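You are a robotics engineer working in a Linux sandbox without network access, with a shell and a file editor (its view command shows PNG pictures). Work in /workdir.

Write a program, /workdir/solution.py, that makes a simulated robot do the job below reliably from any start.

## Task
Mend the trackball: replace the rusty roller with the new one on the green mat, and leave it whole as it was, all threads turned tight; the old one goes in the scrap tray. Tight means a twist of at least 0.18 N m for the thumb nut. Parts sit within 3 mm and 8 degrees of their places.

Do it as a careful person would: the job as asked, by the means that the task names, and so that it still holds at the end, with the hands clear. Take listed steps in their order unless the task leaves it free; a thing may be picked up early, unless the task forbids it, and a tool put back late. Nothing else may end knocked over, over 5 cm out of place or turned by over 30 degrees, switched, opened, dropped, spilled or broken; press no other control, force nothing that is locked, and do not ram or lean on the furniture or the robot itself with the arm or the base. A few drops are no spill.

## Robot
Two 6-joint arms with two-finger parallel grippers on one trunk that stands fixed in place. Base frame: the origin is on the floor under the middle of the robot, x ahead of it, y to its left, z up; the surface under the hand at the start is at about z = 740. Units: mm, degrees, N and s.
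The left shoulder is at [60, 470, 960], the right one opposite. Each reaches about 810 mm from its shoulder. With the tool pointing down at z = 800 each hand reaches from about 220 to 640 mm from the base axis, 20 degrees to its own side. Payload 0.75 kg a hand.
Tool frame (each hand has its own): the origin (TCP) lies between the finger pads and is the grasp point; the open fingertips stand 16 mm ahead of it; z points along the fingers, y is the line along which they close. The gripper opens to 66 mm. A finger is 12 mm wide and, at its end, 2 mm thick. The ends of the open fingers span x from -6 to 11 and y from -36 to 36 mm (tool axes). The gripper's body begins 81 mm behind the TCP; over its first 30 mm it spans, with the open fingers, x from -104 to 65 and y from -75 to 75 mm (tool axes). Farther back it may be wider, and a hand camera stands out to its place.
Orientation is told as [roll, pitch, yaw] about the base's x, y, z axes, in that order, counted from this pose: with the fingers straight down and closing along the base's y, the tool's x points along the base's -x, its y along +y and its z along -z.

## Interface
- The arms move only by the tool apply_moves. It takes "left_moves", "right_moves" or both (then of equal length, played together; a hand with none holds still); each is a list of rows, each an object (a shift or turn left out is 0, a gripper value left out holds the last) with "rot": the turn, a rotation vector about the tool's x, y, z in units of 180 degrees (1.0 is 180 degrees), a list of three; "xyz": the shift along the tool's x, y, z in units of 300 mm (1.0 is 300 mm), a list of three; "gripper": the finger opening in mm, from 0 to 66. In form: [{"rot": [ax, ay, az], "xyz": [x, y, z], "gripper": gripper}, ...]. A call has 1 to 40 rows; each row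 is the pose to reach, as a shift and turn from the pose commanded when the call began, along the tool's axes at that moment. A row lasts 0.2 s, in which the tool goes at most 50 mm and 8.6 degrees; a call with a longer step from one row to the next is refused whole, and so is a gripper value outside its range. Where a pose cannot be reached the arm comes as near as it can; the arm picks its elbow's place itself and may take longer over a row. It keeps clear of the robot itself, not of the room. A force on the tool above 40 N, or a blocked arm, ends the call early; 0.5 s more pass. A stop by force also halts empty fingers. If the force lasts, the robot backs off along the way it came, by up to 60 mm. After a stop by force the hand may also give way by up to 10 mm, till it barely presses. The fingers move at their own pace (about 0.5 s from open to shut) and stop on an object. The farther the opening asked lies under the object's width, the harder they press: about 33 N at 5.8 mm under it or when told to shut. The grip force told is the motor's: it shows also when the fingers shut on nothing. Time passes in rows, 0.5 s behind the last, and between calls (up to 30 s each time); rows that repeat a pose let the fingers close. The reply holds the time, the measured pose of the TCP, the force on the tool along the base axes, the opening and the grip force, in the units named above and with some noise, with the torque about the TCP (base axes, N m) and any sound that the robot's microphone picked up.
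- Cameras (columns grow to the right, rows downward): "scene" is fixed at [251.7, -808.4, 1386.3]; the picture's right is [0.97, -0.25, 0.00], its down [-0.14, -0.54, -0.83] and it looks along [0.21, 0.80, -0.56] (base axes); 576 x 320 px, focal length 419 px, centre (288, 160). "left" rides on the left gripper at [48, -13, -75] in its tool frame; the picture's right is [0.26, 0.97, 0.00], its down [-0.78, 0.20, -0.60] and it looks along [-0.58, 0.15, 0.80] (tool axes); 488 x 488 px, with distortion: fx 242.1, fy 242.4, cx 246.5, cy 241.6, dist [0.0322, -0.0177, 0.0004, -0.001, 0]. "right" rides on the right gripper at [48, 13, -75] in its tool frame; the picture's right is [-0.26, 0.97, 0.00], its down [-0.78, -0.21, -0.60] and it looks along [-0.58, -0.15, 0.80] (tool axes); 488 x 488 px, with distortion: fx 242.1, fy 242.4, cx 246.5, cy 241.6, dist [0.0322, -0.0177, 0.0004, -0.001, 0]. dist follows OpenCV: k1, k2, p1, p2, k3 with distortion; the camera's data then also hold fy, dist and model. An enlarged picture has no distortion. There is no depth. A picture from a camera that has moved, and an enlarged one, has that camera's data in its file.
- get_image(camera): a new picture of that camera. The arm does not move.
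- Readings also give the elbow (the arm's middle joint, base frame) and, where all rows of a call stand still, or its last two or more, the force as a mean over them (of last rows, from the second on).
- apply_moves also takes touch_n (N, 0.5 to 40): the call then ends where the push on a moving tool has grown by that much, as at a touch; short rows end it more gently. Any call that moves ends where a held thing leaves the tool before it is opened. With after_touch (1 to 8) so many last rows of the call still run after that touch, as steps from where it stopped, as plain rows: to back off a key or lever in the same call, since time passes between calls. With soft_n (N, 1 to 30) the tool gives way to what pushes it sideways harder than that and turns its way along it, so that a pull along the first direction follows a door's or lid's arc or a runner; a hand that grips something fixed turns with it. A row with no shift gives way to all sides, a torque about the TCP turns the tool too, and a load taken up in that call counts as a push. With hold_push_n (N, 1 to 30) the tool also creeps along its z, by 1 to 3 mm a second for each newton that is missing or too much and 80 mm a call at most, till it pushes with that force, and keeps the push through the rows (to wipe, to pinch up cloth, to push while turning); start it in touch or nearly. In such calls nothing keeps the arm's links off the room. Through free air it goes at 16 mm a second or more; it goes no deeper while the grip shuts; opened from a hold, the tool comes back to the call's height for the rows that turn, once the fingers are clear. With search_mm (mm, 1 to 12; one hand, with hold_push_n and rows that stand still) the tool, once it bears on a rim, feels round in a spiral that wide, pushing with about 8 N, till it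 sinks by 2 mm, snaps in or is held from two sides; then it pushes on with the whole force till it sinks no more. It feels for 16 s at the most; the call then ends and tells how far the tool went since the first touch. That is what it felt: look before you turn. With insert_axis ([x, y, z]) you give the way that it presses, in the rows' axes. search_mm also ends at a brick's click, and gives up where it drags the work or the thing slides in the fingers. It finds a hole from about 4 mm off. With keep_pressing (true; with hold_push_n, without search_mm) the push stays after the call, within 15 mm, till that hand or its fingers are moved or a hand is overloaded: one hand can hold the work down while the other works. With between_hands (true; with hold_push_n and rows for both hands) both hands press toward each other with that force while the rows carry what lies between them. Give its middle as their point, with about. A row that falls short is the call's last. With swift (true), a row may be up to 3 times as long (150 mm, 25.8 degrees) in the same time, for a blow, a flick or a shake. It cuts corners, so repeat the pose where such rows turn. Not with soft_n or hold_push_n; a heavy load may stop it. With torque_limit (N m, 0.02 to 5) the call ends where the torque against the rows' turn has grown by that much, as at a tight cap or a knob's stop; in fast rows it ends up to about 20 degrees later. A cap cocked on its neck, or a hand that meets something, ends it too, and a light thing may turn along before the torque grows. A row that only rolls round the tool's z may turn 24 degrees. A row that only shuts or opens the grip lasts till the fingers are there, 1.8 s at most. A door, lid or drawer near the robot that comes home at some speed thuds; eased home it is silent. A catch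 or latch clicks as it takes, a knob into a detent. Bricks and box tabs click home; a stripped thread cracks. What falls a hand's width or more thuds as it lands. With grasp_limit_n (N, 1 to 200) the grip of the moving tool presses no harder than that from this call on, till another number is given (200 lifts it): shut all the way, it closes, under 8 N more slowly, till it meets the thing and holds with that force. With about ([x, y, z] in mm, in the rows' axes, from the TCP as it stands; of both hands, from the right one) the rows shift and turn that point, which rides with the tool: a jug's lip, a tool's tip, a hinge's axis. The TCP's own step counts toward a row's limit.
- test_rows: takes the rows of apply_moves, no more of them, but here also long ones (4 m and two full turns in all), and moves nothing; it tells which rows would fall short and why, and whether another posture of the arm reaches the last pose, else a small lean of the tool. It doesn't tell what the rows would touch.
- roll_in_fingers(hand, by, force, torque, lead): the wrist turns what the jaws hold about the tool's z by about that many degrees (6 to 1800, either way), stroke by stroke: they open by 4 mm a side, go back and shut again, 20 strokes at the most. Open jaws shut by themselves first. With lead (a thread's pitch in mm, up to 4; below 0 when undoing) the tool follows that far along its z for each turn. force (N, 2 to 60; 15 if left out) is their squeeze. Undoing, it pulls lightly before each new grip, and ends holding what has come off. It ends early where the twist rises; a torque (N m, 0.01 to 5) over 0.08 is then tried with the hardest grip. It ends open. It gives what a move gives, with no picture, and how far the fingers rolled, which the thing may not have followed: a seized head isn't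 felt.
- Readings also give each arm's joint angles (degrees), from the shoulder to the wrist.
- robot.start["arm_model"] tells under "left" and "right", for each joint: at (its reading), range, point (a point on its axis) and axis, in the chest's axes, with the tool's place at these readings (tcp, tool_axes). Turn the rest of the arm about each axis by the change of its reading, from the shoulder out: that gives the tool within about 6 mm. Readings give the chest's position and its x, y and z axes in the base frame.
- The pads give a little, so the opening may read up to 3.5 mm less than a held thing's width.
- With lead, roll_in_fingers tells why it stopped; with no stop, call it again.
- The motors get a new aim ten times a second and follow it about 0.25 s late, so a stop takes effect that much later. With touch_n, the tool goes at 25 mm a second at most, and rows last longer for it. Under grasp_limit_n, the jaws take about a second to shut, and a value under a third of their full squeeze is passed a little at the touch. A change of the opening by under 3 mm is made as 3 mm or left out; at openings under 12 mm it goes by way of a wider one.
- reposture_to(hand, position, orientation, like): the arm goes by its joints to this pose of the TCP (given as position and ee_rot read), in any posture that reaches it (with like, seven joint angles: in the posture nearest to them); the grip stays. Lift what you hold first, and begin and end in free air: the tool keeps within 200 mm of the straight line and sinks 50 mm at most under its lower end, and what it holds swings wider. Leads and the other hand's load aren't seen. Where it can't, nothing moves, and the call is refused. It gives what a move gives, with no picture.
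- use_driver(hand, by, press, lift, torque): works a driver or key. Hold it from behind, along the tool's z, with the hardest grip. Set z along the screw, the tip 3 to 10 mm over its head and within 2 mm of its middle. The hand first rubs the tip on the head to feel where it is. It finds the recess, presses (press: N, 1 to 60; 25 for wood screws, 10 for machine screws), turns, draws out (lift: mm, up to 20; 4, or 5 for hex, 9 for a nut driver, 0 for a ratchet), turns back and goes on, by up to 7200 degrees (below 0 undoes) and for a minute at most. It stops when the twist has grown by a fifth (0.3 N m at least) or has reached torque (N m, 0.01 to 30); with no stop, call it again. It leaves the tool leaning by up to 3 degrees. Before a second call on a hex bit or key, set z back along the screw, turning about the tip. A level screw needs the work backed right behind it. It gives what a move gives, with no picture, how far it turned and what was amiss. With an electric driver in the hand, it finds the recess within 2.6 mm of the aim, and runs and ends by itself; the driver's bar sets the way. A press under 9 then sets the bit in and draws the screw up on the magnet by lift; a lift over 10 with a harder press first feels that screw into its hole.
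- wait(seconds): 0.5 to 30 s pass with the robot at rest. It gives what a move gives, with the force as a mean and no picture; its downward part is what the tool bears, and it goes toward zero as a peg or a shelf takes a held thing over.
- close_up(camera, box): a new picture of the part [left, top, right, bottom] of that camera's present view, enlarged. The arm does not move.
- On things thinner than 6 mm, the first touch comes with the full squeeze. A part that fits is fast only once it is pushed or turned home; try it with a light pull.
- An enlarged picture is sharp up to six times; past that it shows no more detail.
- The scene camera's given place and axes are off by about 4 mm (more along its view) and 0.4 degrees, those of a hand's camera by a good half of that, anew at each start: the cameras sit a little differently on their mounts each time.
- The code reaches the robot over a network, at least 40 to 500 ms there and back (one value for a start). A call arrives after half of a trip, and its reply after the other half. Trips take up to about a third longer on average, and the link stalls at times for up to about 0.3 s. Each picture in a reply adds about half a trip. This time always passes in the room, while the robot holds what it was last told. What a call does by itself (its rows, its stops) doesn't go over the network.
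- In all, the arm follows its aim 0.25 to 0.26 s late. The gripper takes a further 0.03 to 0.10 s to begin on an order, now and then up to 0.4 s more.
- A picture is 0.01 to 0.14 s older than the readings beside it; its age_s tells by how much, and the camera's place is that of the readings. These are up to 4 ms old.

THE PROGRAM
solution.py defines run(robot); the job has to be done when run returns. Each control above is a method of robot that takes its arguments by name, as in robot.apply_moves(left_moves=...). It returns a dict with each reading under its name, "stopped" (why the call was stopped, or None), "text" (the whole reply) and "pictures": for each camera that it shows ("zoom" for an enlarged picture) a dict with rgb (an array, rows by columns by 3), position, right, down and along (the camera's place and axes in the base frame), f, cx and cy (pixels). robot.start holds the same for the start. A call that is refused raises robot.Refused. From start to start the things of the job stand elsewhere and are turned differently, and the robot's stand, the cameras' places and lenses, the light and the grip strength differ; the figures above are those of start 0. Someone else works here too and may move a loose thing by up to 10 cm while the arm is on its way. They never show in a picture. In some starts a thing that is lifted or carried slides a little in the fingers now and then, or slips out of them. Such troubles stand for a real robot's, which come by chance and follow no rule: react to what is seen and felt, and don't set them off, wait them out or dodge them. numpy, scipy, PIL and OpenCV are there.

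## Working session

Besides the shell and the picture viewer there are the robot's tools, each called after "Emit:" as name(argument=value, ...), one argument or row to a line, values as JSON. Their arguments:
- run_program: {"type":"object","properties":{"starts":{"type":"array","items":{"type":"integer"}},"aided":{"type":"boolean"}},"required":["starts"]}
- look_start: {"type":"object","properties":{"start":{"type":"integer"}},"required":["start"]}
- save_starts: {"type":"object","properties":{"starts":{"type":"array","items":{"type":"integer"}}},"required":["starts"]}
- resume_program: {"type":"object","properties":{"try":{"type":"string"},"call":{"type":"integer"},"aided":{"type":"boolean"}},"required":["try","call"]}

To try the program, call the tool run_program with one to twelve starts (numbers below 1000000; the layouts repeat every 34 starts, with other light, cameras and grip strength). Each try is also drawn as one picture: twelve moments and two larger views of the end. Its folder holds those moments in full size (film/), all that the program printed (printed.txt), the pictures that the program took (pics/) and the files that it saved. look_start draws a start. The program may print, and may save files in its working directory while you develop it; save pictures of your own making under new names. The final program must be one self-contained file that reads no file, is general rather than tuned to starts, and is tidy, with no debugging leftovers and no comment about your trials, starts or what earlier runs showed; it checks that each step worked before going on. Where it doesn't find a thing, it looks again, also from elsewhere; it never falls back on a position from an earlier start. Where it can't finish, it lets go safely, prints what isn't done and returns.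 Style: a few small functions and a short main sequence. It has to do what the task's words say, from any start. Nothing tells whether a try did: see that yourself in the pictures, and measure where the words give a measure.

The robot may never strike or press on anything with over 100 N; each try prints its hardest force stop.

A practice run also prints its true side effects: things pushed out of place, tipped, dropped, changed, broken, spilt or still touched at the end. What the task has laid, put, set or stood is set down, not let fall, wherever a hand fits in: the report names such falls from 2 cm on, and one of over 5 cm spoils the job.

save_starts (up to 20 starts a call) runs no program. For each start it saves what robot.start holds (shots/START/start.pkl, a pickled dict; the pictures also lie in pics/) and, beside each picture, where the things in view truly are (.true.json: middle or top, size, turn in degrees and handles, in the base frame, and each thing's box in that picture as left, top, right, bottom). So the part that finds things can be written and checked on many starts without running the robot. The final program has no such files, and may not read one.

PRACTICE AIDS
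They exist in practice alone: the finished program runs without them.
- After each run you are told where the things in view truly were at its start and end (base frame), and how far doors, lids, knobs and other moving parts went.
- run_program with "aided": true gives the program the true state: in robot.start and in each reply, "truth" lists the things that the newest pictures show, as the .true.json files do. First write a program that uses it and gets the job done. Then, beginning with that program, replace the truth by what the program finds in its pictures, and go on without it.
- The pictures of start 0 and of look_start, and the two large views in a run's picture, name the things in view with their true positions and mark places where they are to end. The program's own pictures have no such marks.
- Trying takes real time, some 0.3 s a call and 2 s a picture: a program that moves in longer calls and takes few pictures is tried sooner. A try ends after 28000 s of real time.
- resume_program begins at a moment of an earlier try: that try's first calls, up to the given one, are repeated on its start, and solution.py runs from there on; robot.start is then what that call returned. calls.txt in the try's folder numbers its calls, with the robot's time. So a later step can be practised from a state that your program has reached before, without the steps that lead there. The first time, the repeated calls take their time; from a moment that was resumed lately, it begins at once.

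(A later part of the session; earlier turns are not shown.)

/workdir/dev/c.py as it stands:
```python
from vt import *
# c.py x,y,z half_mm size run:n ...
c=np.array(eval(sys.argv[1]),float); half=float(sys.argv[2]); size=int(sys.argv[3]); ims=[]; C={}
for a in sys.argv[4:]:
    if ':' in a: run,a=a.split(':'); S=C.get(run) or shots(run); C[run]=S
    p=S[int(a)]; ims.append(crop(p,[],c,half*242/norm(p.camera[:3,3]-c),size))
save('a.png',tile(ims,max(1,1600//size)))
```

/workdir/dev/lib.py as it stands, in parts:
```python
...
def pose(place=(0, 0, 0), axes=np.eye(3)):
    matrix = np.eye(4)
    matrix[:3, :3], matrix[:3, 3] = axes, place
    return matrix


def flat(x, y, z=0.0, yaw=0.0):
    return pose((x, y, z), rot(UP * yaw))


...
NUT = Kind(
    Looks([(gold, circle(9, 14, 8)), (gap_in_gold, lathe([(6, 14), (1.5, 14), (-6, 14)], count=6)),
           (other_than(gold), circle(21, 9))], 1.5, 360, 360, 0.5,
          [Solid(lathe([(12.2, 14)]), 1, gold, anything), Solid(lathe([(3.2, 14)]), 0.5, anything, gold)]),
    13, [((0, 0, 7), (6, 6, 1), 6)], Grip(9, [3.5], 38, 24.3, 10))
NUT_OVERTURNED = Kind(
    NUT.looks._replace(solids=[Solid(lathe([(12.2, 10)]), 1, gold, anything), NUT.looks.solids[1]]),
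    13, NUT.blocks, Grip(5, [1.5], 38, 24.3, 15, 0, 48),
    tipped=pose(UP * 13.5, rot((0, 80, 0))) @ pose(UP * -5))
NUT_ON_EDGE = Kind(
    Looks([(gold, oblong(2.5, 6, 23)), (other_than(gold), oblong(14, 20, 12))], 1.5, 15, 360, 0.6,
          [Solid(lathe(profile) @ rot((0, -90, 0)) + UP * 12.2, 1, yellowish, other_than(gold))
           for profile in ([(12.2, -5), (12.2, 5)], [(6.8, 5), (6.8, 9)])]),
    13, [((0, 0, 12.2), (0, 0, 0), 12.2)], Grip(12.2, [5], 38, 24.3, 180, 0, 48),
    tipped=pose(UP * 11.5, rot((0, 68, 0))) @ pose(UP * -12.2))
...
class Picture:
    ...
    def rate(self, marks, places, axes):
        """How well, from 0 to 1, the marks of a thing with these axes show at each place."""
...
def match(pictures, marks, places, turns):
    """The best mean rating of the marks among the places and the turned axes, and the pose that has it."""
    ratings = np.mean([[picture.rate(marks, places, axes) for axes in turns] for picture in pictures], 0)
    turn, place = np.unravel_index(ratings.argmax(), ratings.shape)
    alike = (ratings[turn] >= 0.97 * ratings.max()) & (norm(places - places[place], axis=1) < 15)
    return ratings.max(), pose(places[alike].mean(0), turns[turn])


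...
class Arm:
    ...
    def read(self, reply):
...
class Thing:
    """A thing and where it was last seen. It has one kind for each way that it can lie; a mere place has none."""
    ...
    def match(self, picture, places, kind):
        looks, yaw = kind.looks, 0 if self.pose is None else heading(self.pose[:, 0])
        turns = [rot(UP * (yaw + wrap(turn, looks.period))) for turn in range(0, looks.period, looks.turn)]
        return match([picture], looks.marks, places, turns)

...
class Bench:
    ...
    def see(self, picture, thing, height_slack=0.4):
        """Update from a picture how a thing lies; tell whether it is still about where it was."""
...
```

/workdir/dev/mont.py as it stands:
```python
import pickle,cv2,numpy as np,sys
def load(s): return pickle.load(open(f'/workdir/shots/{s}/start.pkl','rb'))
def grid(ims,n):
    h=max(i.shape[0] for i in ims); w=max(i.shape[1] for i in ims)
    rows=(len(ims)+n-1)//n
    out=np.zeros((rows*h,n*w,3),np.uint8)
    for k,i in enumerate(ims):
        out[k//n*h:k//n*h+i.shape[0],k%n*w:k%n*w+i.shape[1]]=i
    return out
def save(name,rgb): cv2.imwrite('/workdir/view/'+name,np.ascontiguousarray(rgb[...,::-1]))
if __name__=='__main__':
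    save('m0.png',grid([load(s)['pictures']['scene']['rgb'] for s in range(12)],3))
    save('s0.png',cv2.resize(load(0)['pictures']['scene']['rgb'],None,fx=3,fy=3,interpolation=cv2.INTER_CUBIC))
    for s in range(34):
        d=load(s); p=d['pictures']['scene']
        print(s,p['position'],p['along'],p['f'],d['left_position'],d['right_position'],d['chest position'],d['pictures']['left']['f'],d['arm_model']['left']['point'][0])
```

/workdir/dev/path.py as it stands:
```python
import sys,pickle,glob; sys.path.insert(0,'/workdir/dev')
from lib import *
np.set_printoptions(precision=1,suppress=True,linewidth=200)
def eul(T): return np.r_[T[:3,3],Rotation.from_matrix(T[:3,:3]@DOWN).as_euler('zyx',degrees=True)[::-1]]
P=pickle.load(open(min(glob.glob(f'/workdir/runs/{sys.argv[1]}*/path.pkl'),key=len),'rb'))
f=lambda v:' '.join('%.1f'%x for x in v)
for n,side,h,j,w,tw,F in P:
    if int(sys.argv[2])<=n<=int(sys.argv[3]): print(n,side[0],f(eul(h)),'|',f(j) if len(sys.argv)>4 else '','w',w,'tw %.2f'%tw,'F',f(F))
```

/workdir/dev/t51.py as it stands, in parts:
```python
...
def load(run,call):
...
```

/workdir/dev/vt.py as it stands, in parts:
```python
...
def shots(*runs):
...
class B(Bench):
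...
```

View /workdir/view/a.png

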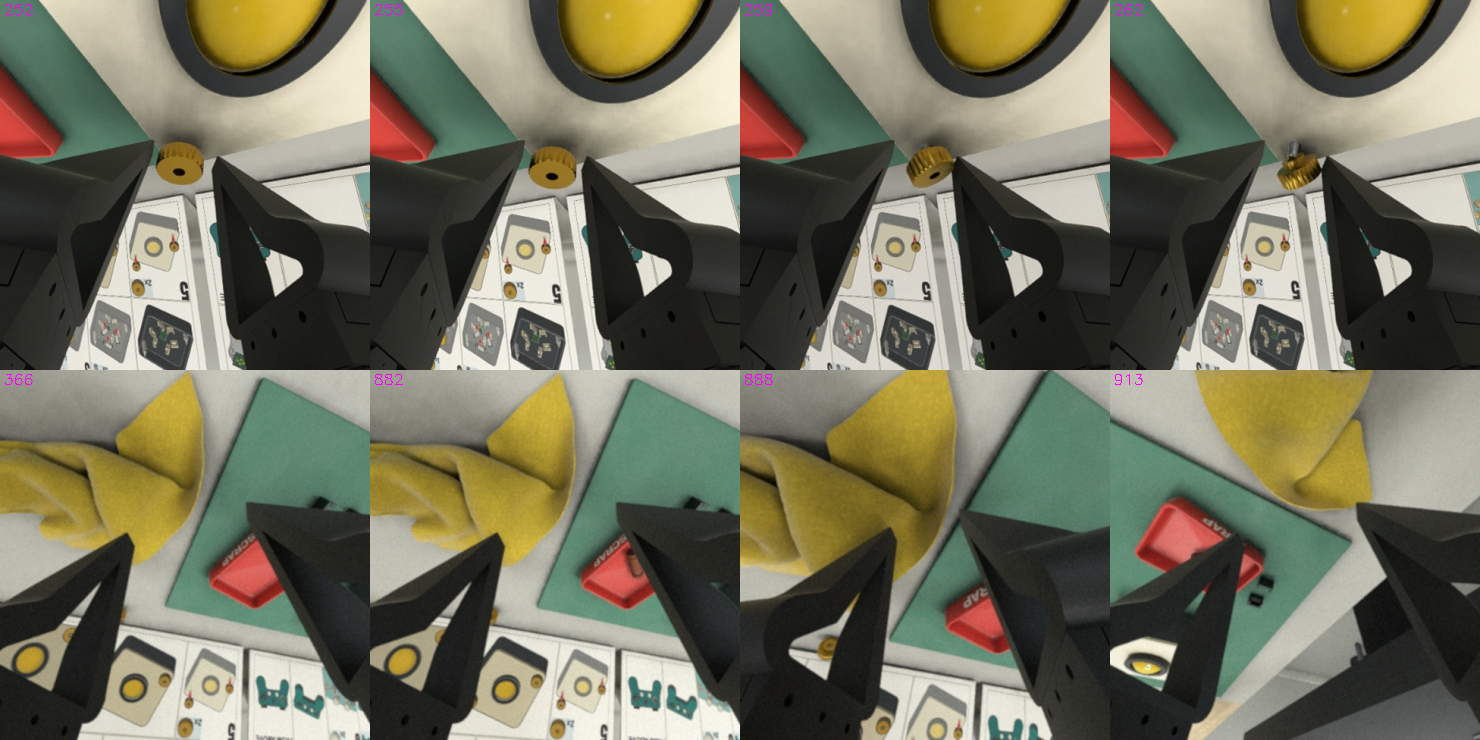

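```bash
cd /workdir; grep -l 'does not come free' runs/*/notes.txt | head -20; grep -h 'does not come free\|does not come loose' runs/*/notes.txt | head -20; cat > dev/t62.py <<'E'
import pickle,numpy as np,glob,sys,re
for d in sorted(sum([glob.glob(f'/workdir/runs/{p}_*') for p in sys.argv[1:]],[])):
    try: S=pickle.load(open(d+'/shots.pkl','rb')); start,L=pickle.load(open(d+'/log.pkl','rb'))
    except Exception as e: continue
    N=open(d+'/notes.txt').read().split('\n')
    marks=[(l.split()[0],int(l.split()[1])) for l in N if re.match(r'^[a-z_]+ \d+',l)]
    for i,(name,n) in enumerate(marks):
        if name!='spin' or not any(m[0]=='take_off' for m in marks[i-2:i]): continue
        end=marks[i+1][1]
        pre=[s for s in S if s[0]<n][-1]; sh=[pre]+[s for s in S if n<=s[0]<end and s[4][2,3]<72]
        mat=[np.array(c) for s in S for nm,c,y,t in s[7] or [] if nm=='green mat']
        if not mat: continue
        nuts=[(np.array(c),y,t) for nm,c,y,t in pre[7] if 'nut' in nm and c[2]>800]
        c0=min(nuts,key=lambda e:np.linalg.norm(e[0][:2]-mat[0][:2]-pre[4][:2,3]))[0]
        ys=[min([(np.array(c),y,t) for nm,c,y,t in s[7] if 'nut' in nm],key=lambda e:np.linalg.norm(e[0]-c0)) for s in sh]
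        rows=list(L[n][1].values())[0]; a=[r['rot'][2]*180 for r in rows]; stroke=max(a)-min(a)
        dy=np.array([(b[1]-a[1])%360 for a,b in zip(ys,ys[1:])]); dy[dy>330]-=360
        tot=np.cumsum(dy)/360
        k=np.interp(6.05,tot,np.arange(1,len(tot)+1))
        lean=np.degrees(np.arccos(-sh[2][4][2,2]))
        print(d[-11:],'lean %4.1f stroke %3.0f n %2d true %3.0f(min %3.0f) need %.2f'%(lean,stroke,len(dy),np.median(dy[1:int(k)]),dy[1:int(k)].min(),k*stroke/360),'tilts',[e[2] for e in ys[int(k):]])
E
python3 dev/t62.py 032 033
```

```text
runs/032_start26/notes.txt
TROUBLE 353 the thumb nut does not come free
032_start12 lean  3.2 stroke 200 n 14 true 201(min 193) need 5.95 tilts [0, 0, 0, 0, 0]
032_start12 lean 12.0 stroke 139 n 20 true 135(min 120) need 6.09 tilts [0, 0, 0, 0, 0, 0]
032_start14 lean  3.0 stroke 202 n 14 true 202(min 193) need 5.98 tilts [0, 0, 0, 0, 0]
032_start14 lean  9.0 stroke 160 n 19 true 150(min 149) need 6.23 tilts [0, 0, 0, 0, 0, 0]
032_start18 lean  3.2 stroke 199 n 14 true 198(min 192) need 5.98 tilts [0, 0, 0, 0, 0]
032_start18 lean  5.8 stroke 191 n 16 true 182(min 179) need 6.13 tilts [0, 0, 0, 0, 0, 0]
032_start19 lean  3.3 stroke 206 n 13 true 208(min 200) need 5.91 tilts [0, 0, 0, 0]
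032_start19 lean 12.0 stroke 139 n 22 true 142(min 126) need 5.95 tilts [0, 0, 0, 0, 0, 0, 0, 0]
032_start20 lean  3.3 stroke 208 n 13 true 210(min 208) need 5.90 tilts [0, 0, 0, 0]
032_start20 lean 11.9 stroke 147 n 20 true 150(min 148) need 5.80 tilts [0, 0, 0, 0, 0, 0, 0]
032_start21 lean  3.1 stroke 205 n 14 true 203(min 197) need 5.96 tilts [0, 0, 0, 0, 0]
032_start21 lean 12.3 stroke 144 n 21 true 150(min 148) need 5.72 tilts [0, 0, 0, 0, 0, 0, 0, 0]
032_start22 lean  2.7 stroke 214 n 13 true 210(min 208) need 6.03 tilts [0, 0, 0, 0]
032_start22 lean 12.6 stroke 144 n 21 true 149(min 128) need 5.79 tilts [0, 0, 0, 0, 0, 0, 0, 0]
032_start24 lean  3.1 stroke 207 n 13 true 208(min 202) need 5.91 tilts [0, 0, 0, 0]
032_start24 lean 17.8 stroke 119 n 25 true 120(min 117) need 5.93 tilts [0, 0, 0, 0, 0, 0, 0, 0, 0]
032_start25 lean  3.0 stroke 207 n 13 true 207(min 201) need 5.93 tilts [0, 0, 0, 0]
032_start25 lean 18.2 stroke 120 n 25 true 120(min 115) need 5.96 tilts [0, 0, 0, 0, 0, 0, 0, 0, 0]
032_start26 lean  3.0 stroke 215 n 13 true 210(min 208) need 6.06 tilts [0, 0, 0, 0]
032_start26 lean 18.3 stroke 118 n 25 true 120(min 116) need 5.88 tilts [0, 0, 0, 0, 0, 0, 0, 0, 0]
032_start26 lean 18.3 stroke 108 n  8 true 102(min  91) need 2.40 tilts [0]
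032_start27 lean  3.3 stroke 199 n 14 true 196(min 193) need 5.99 tilts [0, 0, 0, 0, 0]
032_start27 lean 12.3 stroke 140 n 21 true 140(min 126) need 5.96 tilts [0, 0, 0, 0, 0, 0, 0]
032_start28 lean  3.3 stroke 203 n 14 true 204(min 195) need 5.97 tilts [0, 0, 0, 0, 0]
032_start28 lean 12.7 stroke 140 n 19 true 131(min 116) need 6.23 tilts [0, 0, 0, 0]
032_start28 lean  9.8 stroke 144 n  5 true 150(min 147) need 2.00 tilts [0]
/033_start0 lean  3.1 stroke 213 n 13 true 209(min 207) need 6.00 tilts [0, 0, 0, 0]
/033_start0 lean 12.4 stroke 136 n 22 true 125(min 121) need 6.22 tilts [0, 0, 0, 0, 0, 0, 0]
/033_start1 lean  3.4 stroke 211 n 14 true 210(min 207) need 5.97 tilts [0, 0, 0, 0, 0]
/033_start1 lean  0.3 stroke 211 n 13 true 207(min 206) need 6.04 tilts [0, 0, 0, 0]
033_start19 lean  3.3 stroke 208 n 13 true 210(min 209) need 5.87 tilts [0, 0, 0, 0]
033_start19 lean 11.7 stroke 144 n 21 true 150(min 133) need 5.77 tilts [0, 0, 0, 0, 0, 0, 0, 0]
033_start20 lean  3.3 stroke 205 n 14 true 204(min 197) need 5.97 tilts [0, 0, 0, 0, 0]
033_start20 lean 11.7 stroke 148 n 21 true 150(min 147) need 5.89 tilts [0, 0, 0, 0, 0, 0, 0, 0]
033_start24 lean  3.0 stroke 213 n 13 true 211(min 207) need 6.00 tilts [0, 0, 0, 0]
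033_start24 lean 19.1 stroke 117 n 25 true 120(min 117) need 5.81 tilts [0, 0, 0, 0, 32, 64, 0, 0, 0]
033_start26 lean  3.7 stroke 212 n 13 true 209(min 208) need 5.97 tilts [0, 0, 0, 0]
033_start26 lean 18.5 stroke 116 n  5 true 119(min 119) need 1.61 tilts [0]
033_start26 lean 17.8 stroke 118 n 19 true 120(min 115) need 5.82 tilts [0, 0, 0]
033_start27 lean  3.3 stroke 213 n 13 true 211(min 207) need 6.00 tilts [0, 0, 0, 0]
033_start27 lean 11.9 stroke 141 n 21 true 143(min 127) need 5.91 tilts [0, 0, 0, 0, 0, 0, 0]
/033_start3 lean  3.2 stroke 214 n 13 true 210(min 209) need 6.05 tilts [0, 0, 0, 0]
/033_start3 lean 11.7 stroke 147 n 20 true 150(min 146) need 5.79 tilts [0, 0, 0, 0, 0, 0, 0]
033_start31 lean  3.4 stroke 199 n 14 true 198(min 191) need 5.97 tilts [0, 0, 0, 0, 0]
033_start31 lean  8.8 stroke 167 n 18 true 165(min 157) need 5.96 tilts [0, 0, 0, 0, 0, 0, 0]
033_start32 lean  3.1 stroke 215 n 13 true 211(min 207) need 6.06 tilts [0, 0, 0, 0]
033_start32 lean  9.4 stroke 169 n 18 true 162(min 156) need 6.07 tilts [0, 0, 0, 0, 0, 0, 0]
033_start33 lean  3.0 stroke 206 n 13 true 207(min 199) need 5.93 tilts [0, 0, 0, 0]
033_start33 lean  9.0 stroke 163 n 18 true 156(min 151) need 6.15 tilts [0, 0, 0, 0, 0, 0]
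/033_start4 lean  3.2 stroke 212 n 13 true 210(min 207) need 6.01 tilts [0, 0, 0, 0]
/033_start4 lean 11.9 stroke 136 n 21 true 125(min 119) need 6.29 tilts [0, 0, 0, 0, 0, 0]
```

```bash
cd /workdir; grep -n -B16 -A14 'does not come free' runs/032_start26/notes.txt | cut -c1-130; python3 dev/path.py 032_start26 326 353 | cut -c1-150
```

```text
72-  see 281 thumb nut  [ 78.5 -49.3  56.5   0.8] true [ 78.  -49.   63.5] 63.0 0
73-  see 283 thumb nut  [ 78.8 -49.3  56.3   1.1] true [ 78.  -49.   63.5] -174.0 0
74-  see 286 thumb nut  [ 78.3 -49.3  56.3   1.2] true [ 78.  -49.   63.5] -58.0 0
75-  see 292 thumb nut  [ 78.5 -49.3  56.1   1.2] true [ 78.  -49.   63.5] 61.0 0
76-  see 296 thumb nut  [ 80.3 -48.5  56.3   1. ] true [ 80.  -48.   63.5] 176.0 0
77-  see 299 thumb nut  [ 79.9 -48.5  56.3   0.2] true [ 79.  -48.   63.5] -57.0 0
78-  see 307 thumb nut  [ 80.  -48.1  56.2   0. ] true [ 80.  -48.   63.5] 53.0 0
79-  see 320 cover  [31.5 -0.4 47.2  0.9] true [31.   0.  52.5] -89.0 0
80-  see 322 cover  [31.4 -0.2 47.3  1. ] true [31.   0.  52.5] -89.0 0
81-  meas 322 thumb nut [ 80.  -48.   56.6   1. ] true [ 80.  -48.   63.5] 53.0 0
82-put_aside 322 thumb nut l
83-  see 324 thumb nut  [ 80.3 -48.1  56.2   1.1] true [ 80.  -48.   63.5] 53.0 0
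84-  -> left cost 18.2 save 6.6 [  0.7  -0.6   6.  -11.8 -13.7 -41.4]
85-surround 326 thumb nut l
86-  see 328 thumb nut  [ 80.3 -47.8  56.    2.8] true [ 80.  -48.   63.5] 53.0 0
87-take 333 thumb nut l
88:TROUBLE 353 the thumb nut does not come free
89-free_hand 353 l
90-take_off 353 thumb nut cover l
91-  see 355 cover  [31.4 -0.1 47.4  0.9] true [31.   0.  52.5] -89.0 0
92-  see 357 cover  [31.4 -0.3 47.3  0.9] true [31.   0.  52.5] -89.0 0
93-  meas 357 thumb nut [ 80.3 -47.7  56.3   0.9] true [ 80.  -47.   63.5] 52.0 0
94-  -> left cost 21.1 save 0.0 [  0.7  -0.6   6.  -11.8 -13.7 -41.4]
95-surround 357 thumb nut l
96-  see 359 thumb nut  [ 80.5 -47.6  56.4   1.4] true [ 80.  -47.   63.5] 52.0 0
97-spin 373 l
98-  see 375 thumb nut  [ 80.4 -48.   56.5   1.6] true [ 79.  -48.   63.5] -149.0 0
99-  see 377 thumb nut  [ 81.4 -48.2  56.4   1.5] true [ 80.  -48.   63.5] -39.0 0
100-  see 389 thumb nut  [ 81.  -48.1  56.4   1.3] true [ 80.  -48.   63.5] 59.0 0
101-  see 393 thumb nut  [ 82.1 -48.   56.4   1.6] true [ 81.  -48.   63.5] 172.0 0
102-  see 401 thumb nut  [ 81.6 -47.9  56.4   1.8] true [ 81.  -48.   63.5] -91.0 0
327 l 78.8 -48.7 93.3 -11.4 -13.8 -40.5 |  w 38.0 tw 0.03 F 10.7 -9.8 2.3
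329 l 80.7 -47.0 72.9 -10.9 -14.0 -38.8 |  w 38.0 tw 0.02 F -20.8 18.2 -1.5
330 l 82.1 -48.6 68.9 -11.0 -14.1 -38.5 |  w 38.0 tw 0.02 F 10.1 -8.0 0.7
331 l 79.8 -46.3 60.8 -10.4 -13.5 -38.3 |  w 38.0 tw 0.04 F -5.7 4.3 -0.3
332 l 80.4 -47.2 60.2 -10.5 -13.8 -38.4 |  w 38.0 tw -0.00 F -16.8 16.7 -2.7
333 l 80.7 -49.0 62.4 -11.0 -14.0 -38.7 |  w 38.0 tw -0.01 F -17.6 14.6 -2.2
334 l 80.8 -49.2 63.0 -11.1 -13.9 -38.7 |  w 24.4 tw -0.02 F 10.6 -9.4 1.0
335 l 82.4 -49.5 68.7 -11.1 -14.3 -38.7 |  w 24.4 tw 0.01 F -1.0 0.6 -0.8
336 l 80.1 -48.3 65.8 -10.8 -13.7 -38.6 |  w 24.4 tw 0.02 F -1.3 0.5 -2.6
337 l 80.8 -49.6 68.9 -11.1 -13.9 -38.5 |  w 24.4 tw -0.08 F 15.1 -12.6 -1.6
338 l 79.4 -48.9 68.9 -10.9 -13.5 -38.6 |  w 24.4 tw -0.01 F 20.2 -17.1 -1.0
339 l 79.3 -48.2 71.6 -10.8 -13.7 -38.6 |  w 24.4 tw 0.04 F -11.8 11.0 -4.4
340 l 80.2 -49.1 73.1 -11.0 -14.0 -38.7 |  w 24.4 tw 0.00 F 9.9 -9.3 -1.2
341 l 80.9 -49.2 75.8 -11.1 -14.1 -38.7 |  w 24.4 tw 0.05 F -2.4 3.0 -5.3
342 l 79.0 -47.9 70.7 -10.7 -13.8 -38.6 |  w 24.4 tw -0.01 F 6.1 -4.5 -6.8
343 l 79.1 -47.9 69.8 -10.7 -13.8 -38.5 |  w 24.4 tw 0.02 F 0.8 0.0 -2.6
344 l 80.7 -50.0 68.1 -11.2 -14.0 -39.0 |  w 24.4 tw 0.07 F 16.1 -14.6 0.3
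345 l 81.1 -48.5 65.1 -11.2 -13.9 -38.8 |  w 24.4 tw 0.01 F 9.8 -9.8 0.1
346 l 80.6 -48.8 63.6 -11.1 -13.7 -38.8 |  w 24.4 tw 0.04 F -11.7 9.5 -3.8
347 l 81.8 -48.2 64.0 -10.9 -14.0 -38.3 |  w 38.4 tw -0.01 F -14.8 13.2 -2.3
348 l 82.4 -49.1 67.2 -11.1 -14.1 -38.3 |  w 38.4 tw 0.07 F -0.9 1.9 -0.5
349 l 83.4 -50.0 72.3 -11.3 -14.3 -38.3 |  w 38.4 tw 0.04 F 18.9 -15.3 1.1
350 l 79.2 -47.2 68.9 -10.8 -13.4 -38.5 |  w 38.4 tw 0.01 F 20.3 -18.3 -1.8
351 l 81.7 -48.0 74.6 -11.0 -14.2 -38.5 |  w 38.4 tw 0.00 F -2.3 2.8 -3.9
352 l 82.1 -48.5 80.5 -11.3 -14.3 -38.5 |  w 38.4 tw 0.02 F -9.9 8.9 -2.0
353 l 80.4 -47.1 96.5 -10.8 -13.8 -38.3 |  w 38.4 tw 0.02 F 26.4 -23.5 -0.7
```

```bash
cd /workdir/dev; cat t60.py; cat t58.py | head -40; cat t51.py | head -40
```

```text
# replay of see calls
from vt import *
import re,collections,lib
from t51 import load
M=collections.defaultdict(list); last=[]
_l=lib.locate
def spy(*a): r=_l(*a); last.append(r[0]); return r
lib.locate=spy
for run in sys.argv[1:]:
    S=shots(run); t=open(f'/workdir/runs/{run}/notes.txt').read()
    for n,name,k,v in re.findall(r'see (\d+) ([a-z ]+?) +([A-Z_]*) ?\[(.*?)\]',t):
        v=[float(x) for x in v.split()]
        if len(v)!=4: continue
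        kind={'cover':COVER,'case':CASE,'ball':BALL,'thumb nut':NUT,'ball ring':RING,'scrap tray':TRAY,'new roller':STEEL_ROLLER,'rusty roller':RUSTY_ROLLER,'cradle':CRADLE}[name]
        th=Thing(name,[NUT,NUT_OVERTURNED,NUT_ON_EDGE] if k else [kind],flat(*v)); last.clear(); ok=B().see(S[int(n)],th)
        M[name].append(max(last))
        if not ok or apart(th.pose,flat(*v))>(3 if kind is TRAY else 1): print(run,n,name,k,v,ok,th.pose[:3,3],'%.2f'%max(last))
for k,v in M.items(): print(k,len(v),np.percentile(v,[0,5,50]))
# phantoms
from vt import *
import re,collections
rng=np.random.default_rng(int(sys.argv[1])); C=collections.Counter()
for run in sys.argv[2:]:
    S=truths(run); P=[p for p in S.values() if p.n>60]
    for p in [P[i] for i in rng.choice(len(P),40)]:
        for name,kinds,key in (('nut',[NUT,NUT_OVERTURNED,NUT_ON_EDGE],'thumb nut'),('ball',[BALL],'yellow ball'),('new',[STEEL_ROLLER],'roller'),('rusty',[RUSTY_ROLLER],'rusty roller')):
            xy=p.hand[:2,3]+rng.uniform(-50,50,2); z=rng.choice([0,8,50.5]) if p.hand[2,3]>70 else 0
            if any(norm(e[0][:2]-xy)<45 for e in p.true.get(key,[])): continue
            t=Thing(name,kinds,flat(*xy,z,rng.uniform(0,180))); C[name]+=1
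            if B().see(p,t): C[name+' phantom']+=1; print(run,p.n,name,[i for i,k in enumerate(kinds) if k is t.kind],t.pose[:3,3].round())
print(C)
from vt import *
KINDS={k:v for k,v in list(globals().items()) if isinstance(v,Kind)}
def load(run,call):
    Z=pickle.load(open(f'/workdir/runs/{run}/snaps.pkl','rb')); z=Z[call][0]
    b=Bench.__new__(Bench); b.__dict__.update(z['rest']); b.arms=[]; b.things=[]
    for m,d in z['arms']:
        a=Arm.__new__(Arm); a.__dict__.update(d); a.model=Model.__new__(Model); a.model.__dict__.update(m); b.arms.append(a)
    for d in z['things']:
        t=Thing(d['name'],[KINDS[k] for k in d['kinds']],d['pose']); t.kind=KINDS[d['kind']]; b.things.append(t)
    b.arm=b.arms[z['arm']]; b.held=None if z['held'] is None else b.things[z['held']]
    return b
if __name__=='__main__':
    ims=[]
    for run,c in (('031_start14',443),('031_start5',485)):
        b=load(run,c); print([a.shoulder for a in b.arms]); 
        for t in b.things: print(t.name,None if t.pose is None else t.pose[:3,3])
        ims.append(cv2.resize(np.dstack([b.vacant[::-1,::-1].astype(np.uint8)*255]*3),None,fx=5,fy=5,interpolation=0))
    save('a.png',np.vstack(ims))
```

```bash
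cd /workdir/dev; cat > t63.py <<'E'
from vt import *
import re,collections,lib
last=[]
_l=lib.locate
def spy(*a): r=_l(*a); last.append(r[0]); return r
lib.locate=spy
R=[];P=[]
for run in sys.argv[1:]:
    S=shots(run); t=open(f'/workdir/runs/{run}/notes.txt').read()
    for n,k,v,tr in re.findall(r'see (\d+) thumb nut ([A-Z_]+) \[(.*?)\] true \[(.*?)\]',t):
        v=[float(x) for x in v.split()]; tr=[float(x) for x in tr.split()]
        th=Thing('n',[NUT,NUT_OVERTURNED,NUT_ON_EDGE],flat(*v)); last.clear(); p=S[int(n)]; ok=B().see(p,th)
        r=p.rate(th.kind.looks.marks[-1:],th.pose[None,:3,3],th.pose[:3,:3])[0]
        r2=p.rate(th.kind.looks.marks,th.pose[None,:3,3],th.pose[:3,:3])[0]
        (R if norm(np.subtract(v[:2],tr[:2]))<5 else P).append((max(last),r,r2))
np.set_printoptions(precision=2)
print(len(R),np.percentile(R,[0,5,50],axis=0)); print(np.array(P))
E
python3 t63.py 033_start{24,0,1,19,20,26,27,3,31,32,33,4} 032_start{12,14,18,19,21,22}
```

```text
73 [[0.23 0.98 0.62]
 [0.45 0.98 0.98]
 [0.57 1.   1.  ]]
[[ 0.06  0.25  0.08]
 [ 0.06  0.25  0.  ]
 [ 0.06  0.25  0.  ]
 [ 0.03  0.25  0.  ]
 [ 0.04  0.19  0.  ]
 [ 0.14  0.25  0.  ]
 [ 0.06  0.33  0.11]
 [ 0.06  0.25  0.  ]
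 [-0.    0.25  0.  ]
 [-0.34  1.    0.  ]
 [-0.34  1.    0.  ]
 [-0.34  1.    0.  ]
 [-0.34  1.    0.  ]
 [-0.34  1.    0.  ]
 [-0.34  1.    0.  ]
 [-0.34  1.    0.  ]
 [-0.34  1.    0.  ]
 [-0.21  0.83  0.  ]
 [-0.34  1.    0.  ]
 [-0.21  0.83  0.  ]]
```

```bash
cd /workdir; python3 - <<'E'
import json,glob
f=glob.glob('shots/0/*.true.json')+glob.glob('shots/0/*/*.true.json')
t=json.load(open(f[0]))
t=t if isinstance(t,list) else [e for v in t.values() if isinstance(v,list) for e in v]
for e in t: print(e['name'],e.get('size'),e.get('centre'))
E
cd dev; python3 c.py -80,-185,7 45 360 033_start27:574 577 579 582; cat sub.py; grep -n 'grip\b' ../src/* | grep -v '^../src/25' | cut -c1-170
```

```text
roller [38.0, 13.0, 13.0] [582.0, 75.0, 747.0]
yellow ball [51.0, 51.0, 51.0] [445.0, 80.0, 786.0]
trackball cover [130.0, 130.0, 13.0] [445.0, 80.0, 799.0]
thumb nut [26.0, 26.0, 14.0] [397.0, 128.0, 804.0]
thumb nut [26.0, 26.0, 14.0] [493.0, 32.0, 804.0]
scrap tray [104.0, 79.0] None
trackball case [130.0, 130.0, 61.0] [445.0, 80.0, 777.0]
scrap tray [110.0, 85.0, 22.0] [392.0, -163.0, 758.0]
green mat [580.0, 270.0, 22.0] [415.0, 80.0, 751.0]
pink arcade button [34.0, 34.0, 33.0] [505.0, 460.0, 756.0]
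yellow cloth None [403.0, -347.0, 759.0]
gamepad leaflet [420.0, 193.0, 265.0] [719.0, 190.0, 873.0]
teal arcade button [34.0, 34.0, 33.0] [577.0, 460.0, 756.0]
orange arcade button [34.0, 34.0, 33.0] [505.0, 528.0, 756.0]
def sub(name,*pairs):
    import glob
    p=glob.glob(f'/workdir/src/{name}*')[0] if name[0].isdigit() else '/workdir/'+name; s=open(p).read()
    for a,b in zip(pairs[::2],pairs[1::2]):
        assert s.count(a)==1,(s.count(a),a); s=s.replace(a,b)
    open(p,'w').write(s)
def cut(name,first,after,new):
    import glob
    p=glob.glob(f'/workdir/src/{name}*')[0] if name[0].isdigit() else '/workdir/'+name; s=open(p).read()
    a=s.index(first); b=s.index(after,a+1) if after else len(s); open(p,'w').write(s[:a]+new+s[b:])
../src/40_arm.py:234:    def grip(self, opening):
../src/50_find.py:89:            level = flat(*apply(at, UP * self.kind.grip.height)[:2], self.pose[2, 3], heading(at[:, 0]))
../src/50_find.py:95:        grip, tips = self.kind.grip, finger_spots(self.kind.grip.opening)[:, :6]
../src/50_find.py:96:        pitches, sways, hands = range(-grip.pitch, grip.pitch + 1, 3), range(-grip.sway, grip.sway + 1, 4), []
../src/50_find.py:97:        for pitch, sway, low in product(pitches, sways, grip.lows):
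../src/50_find.py:99:            depth = (low - grip.height - (tips @ axes[2]).min()) / axes[2, 2]
../src/50_find.py:101:                hands.append(pose(UP * grip.height + axes[:, 2] * depth, axes))
../src/50_find.py:102:        return (turned(np.eye(4), grip.turn)[:, None] @ np.array(hands)).reshape(-1, 4, 4)
../src/60_bench.py:123:        roller, pictures, guesses = thing.kind.grip is STEEL_ROLLER.grip, [], [thing.pose]
../src/60_bench.py:197:        spots = np.vstack([*finger_spots(thing.kind.grip.opening), PALM])
../src/70_handle.py:14:    """The easiest arm, grasp and final pose for taking a thing to a seat, and what a new grip midway would save."""
../src/70_handle.py:35:    bench.travel(lifted(expected @ grasp, 22 + thing.top() - (expected @ grasp)[2, 3]), kind.grip.opening)
../src/70_handle.py:51:    arm, grip, axes = bench.arm, thing.kind.grip, bench.arm.hand[:3, :3]
../src/70_handle.py:52:    arm.grip(0)
../src/70_handle.py:53:    if abs(arm.width - grip.width) > 3.5:
../src/70_handle.py:58:    bench.held, bench.grasp = thing, grasp @ pose(apply(inv(grasp), UP * grip.height) * (0, 1, 0))
../src/70_handle.py:97:    arm.grip(thing.kind.grip.opening)
../src/70_handle.py:106:def carry(bench, thing, seat, regrip=False):
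../src/70_handle.py:107:    """One attempt at moving a thing to a seat; with regrip, by way of the mat if another arm or grip is better."""
../src/70_handle.py:109:    if regrip and saving > 12:
../src/70_handle.py:138:        carry(bench, thing, seat, regrip=True)
../src/70_handle.py:154:    if thing and abs(arm.width - thing.kind.grip.width) < 5:
../src/70_handle.py:163:        arm.grip(min(arm.width + 12, 66))
../src/80_nuts.py:42:    """Turn a nut with a light grip, anticlockwise if turns is positive."""
../src/80_nuts.py:52:    """One clockwise stroke with the hardest grip, which ends at a firm twist; give the twist met at its outset.
../src/80_nuts.py:64:    arm.grip(36)
../src/80_nuts.py:95:        carry(bench, nut, Seat(cover, turned(flat(*stud, PLATE + THREAD), 10), 5, 2), regrip=True)
```

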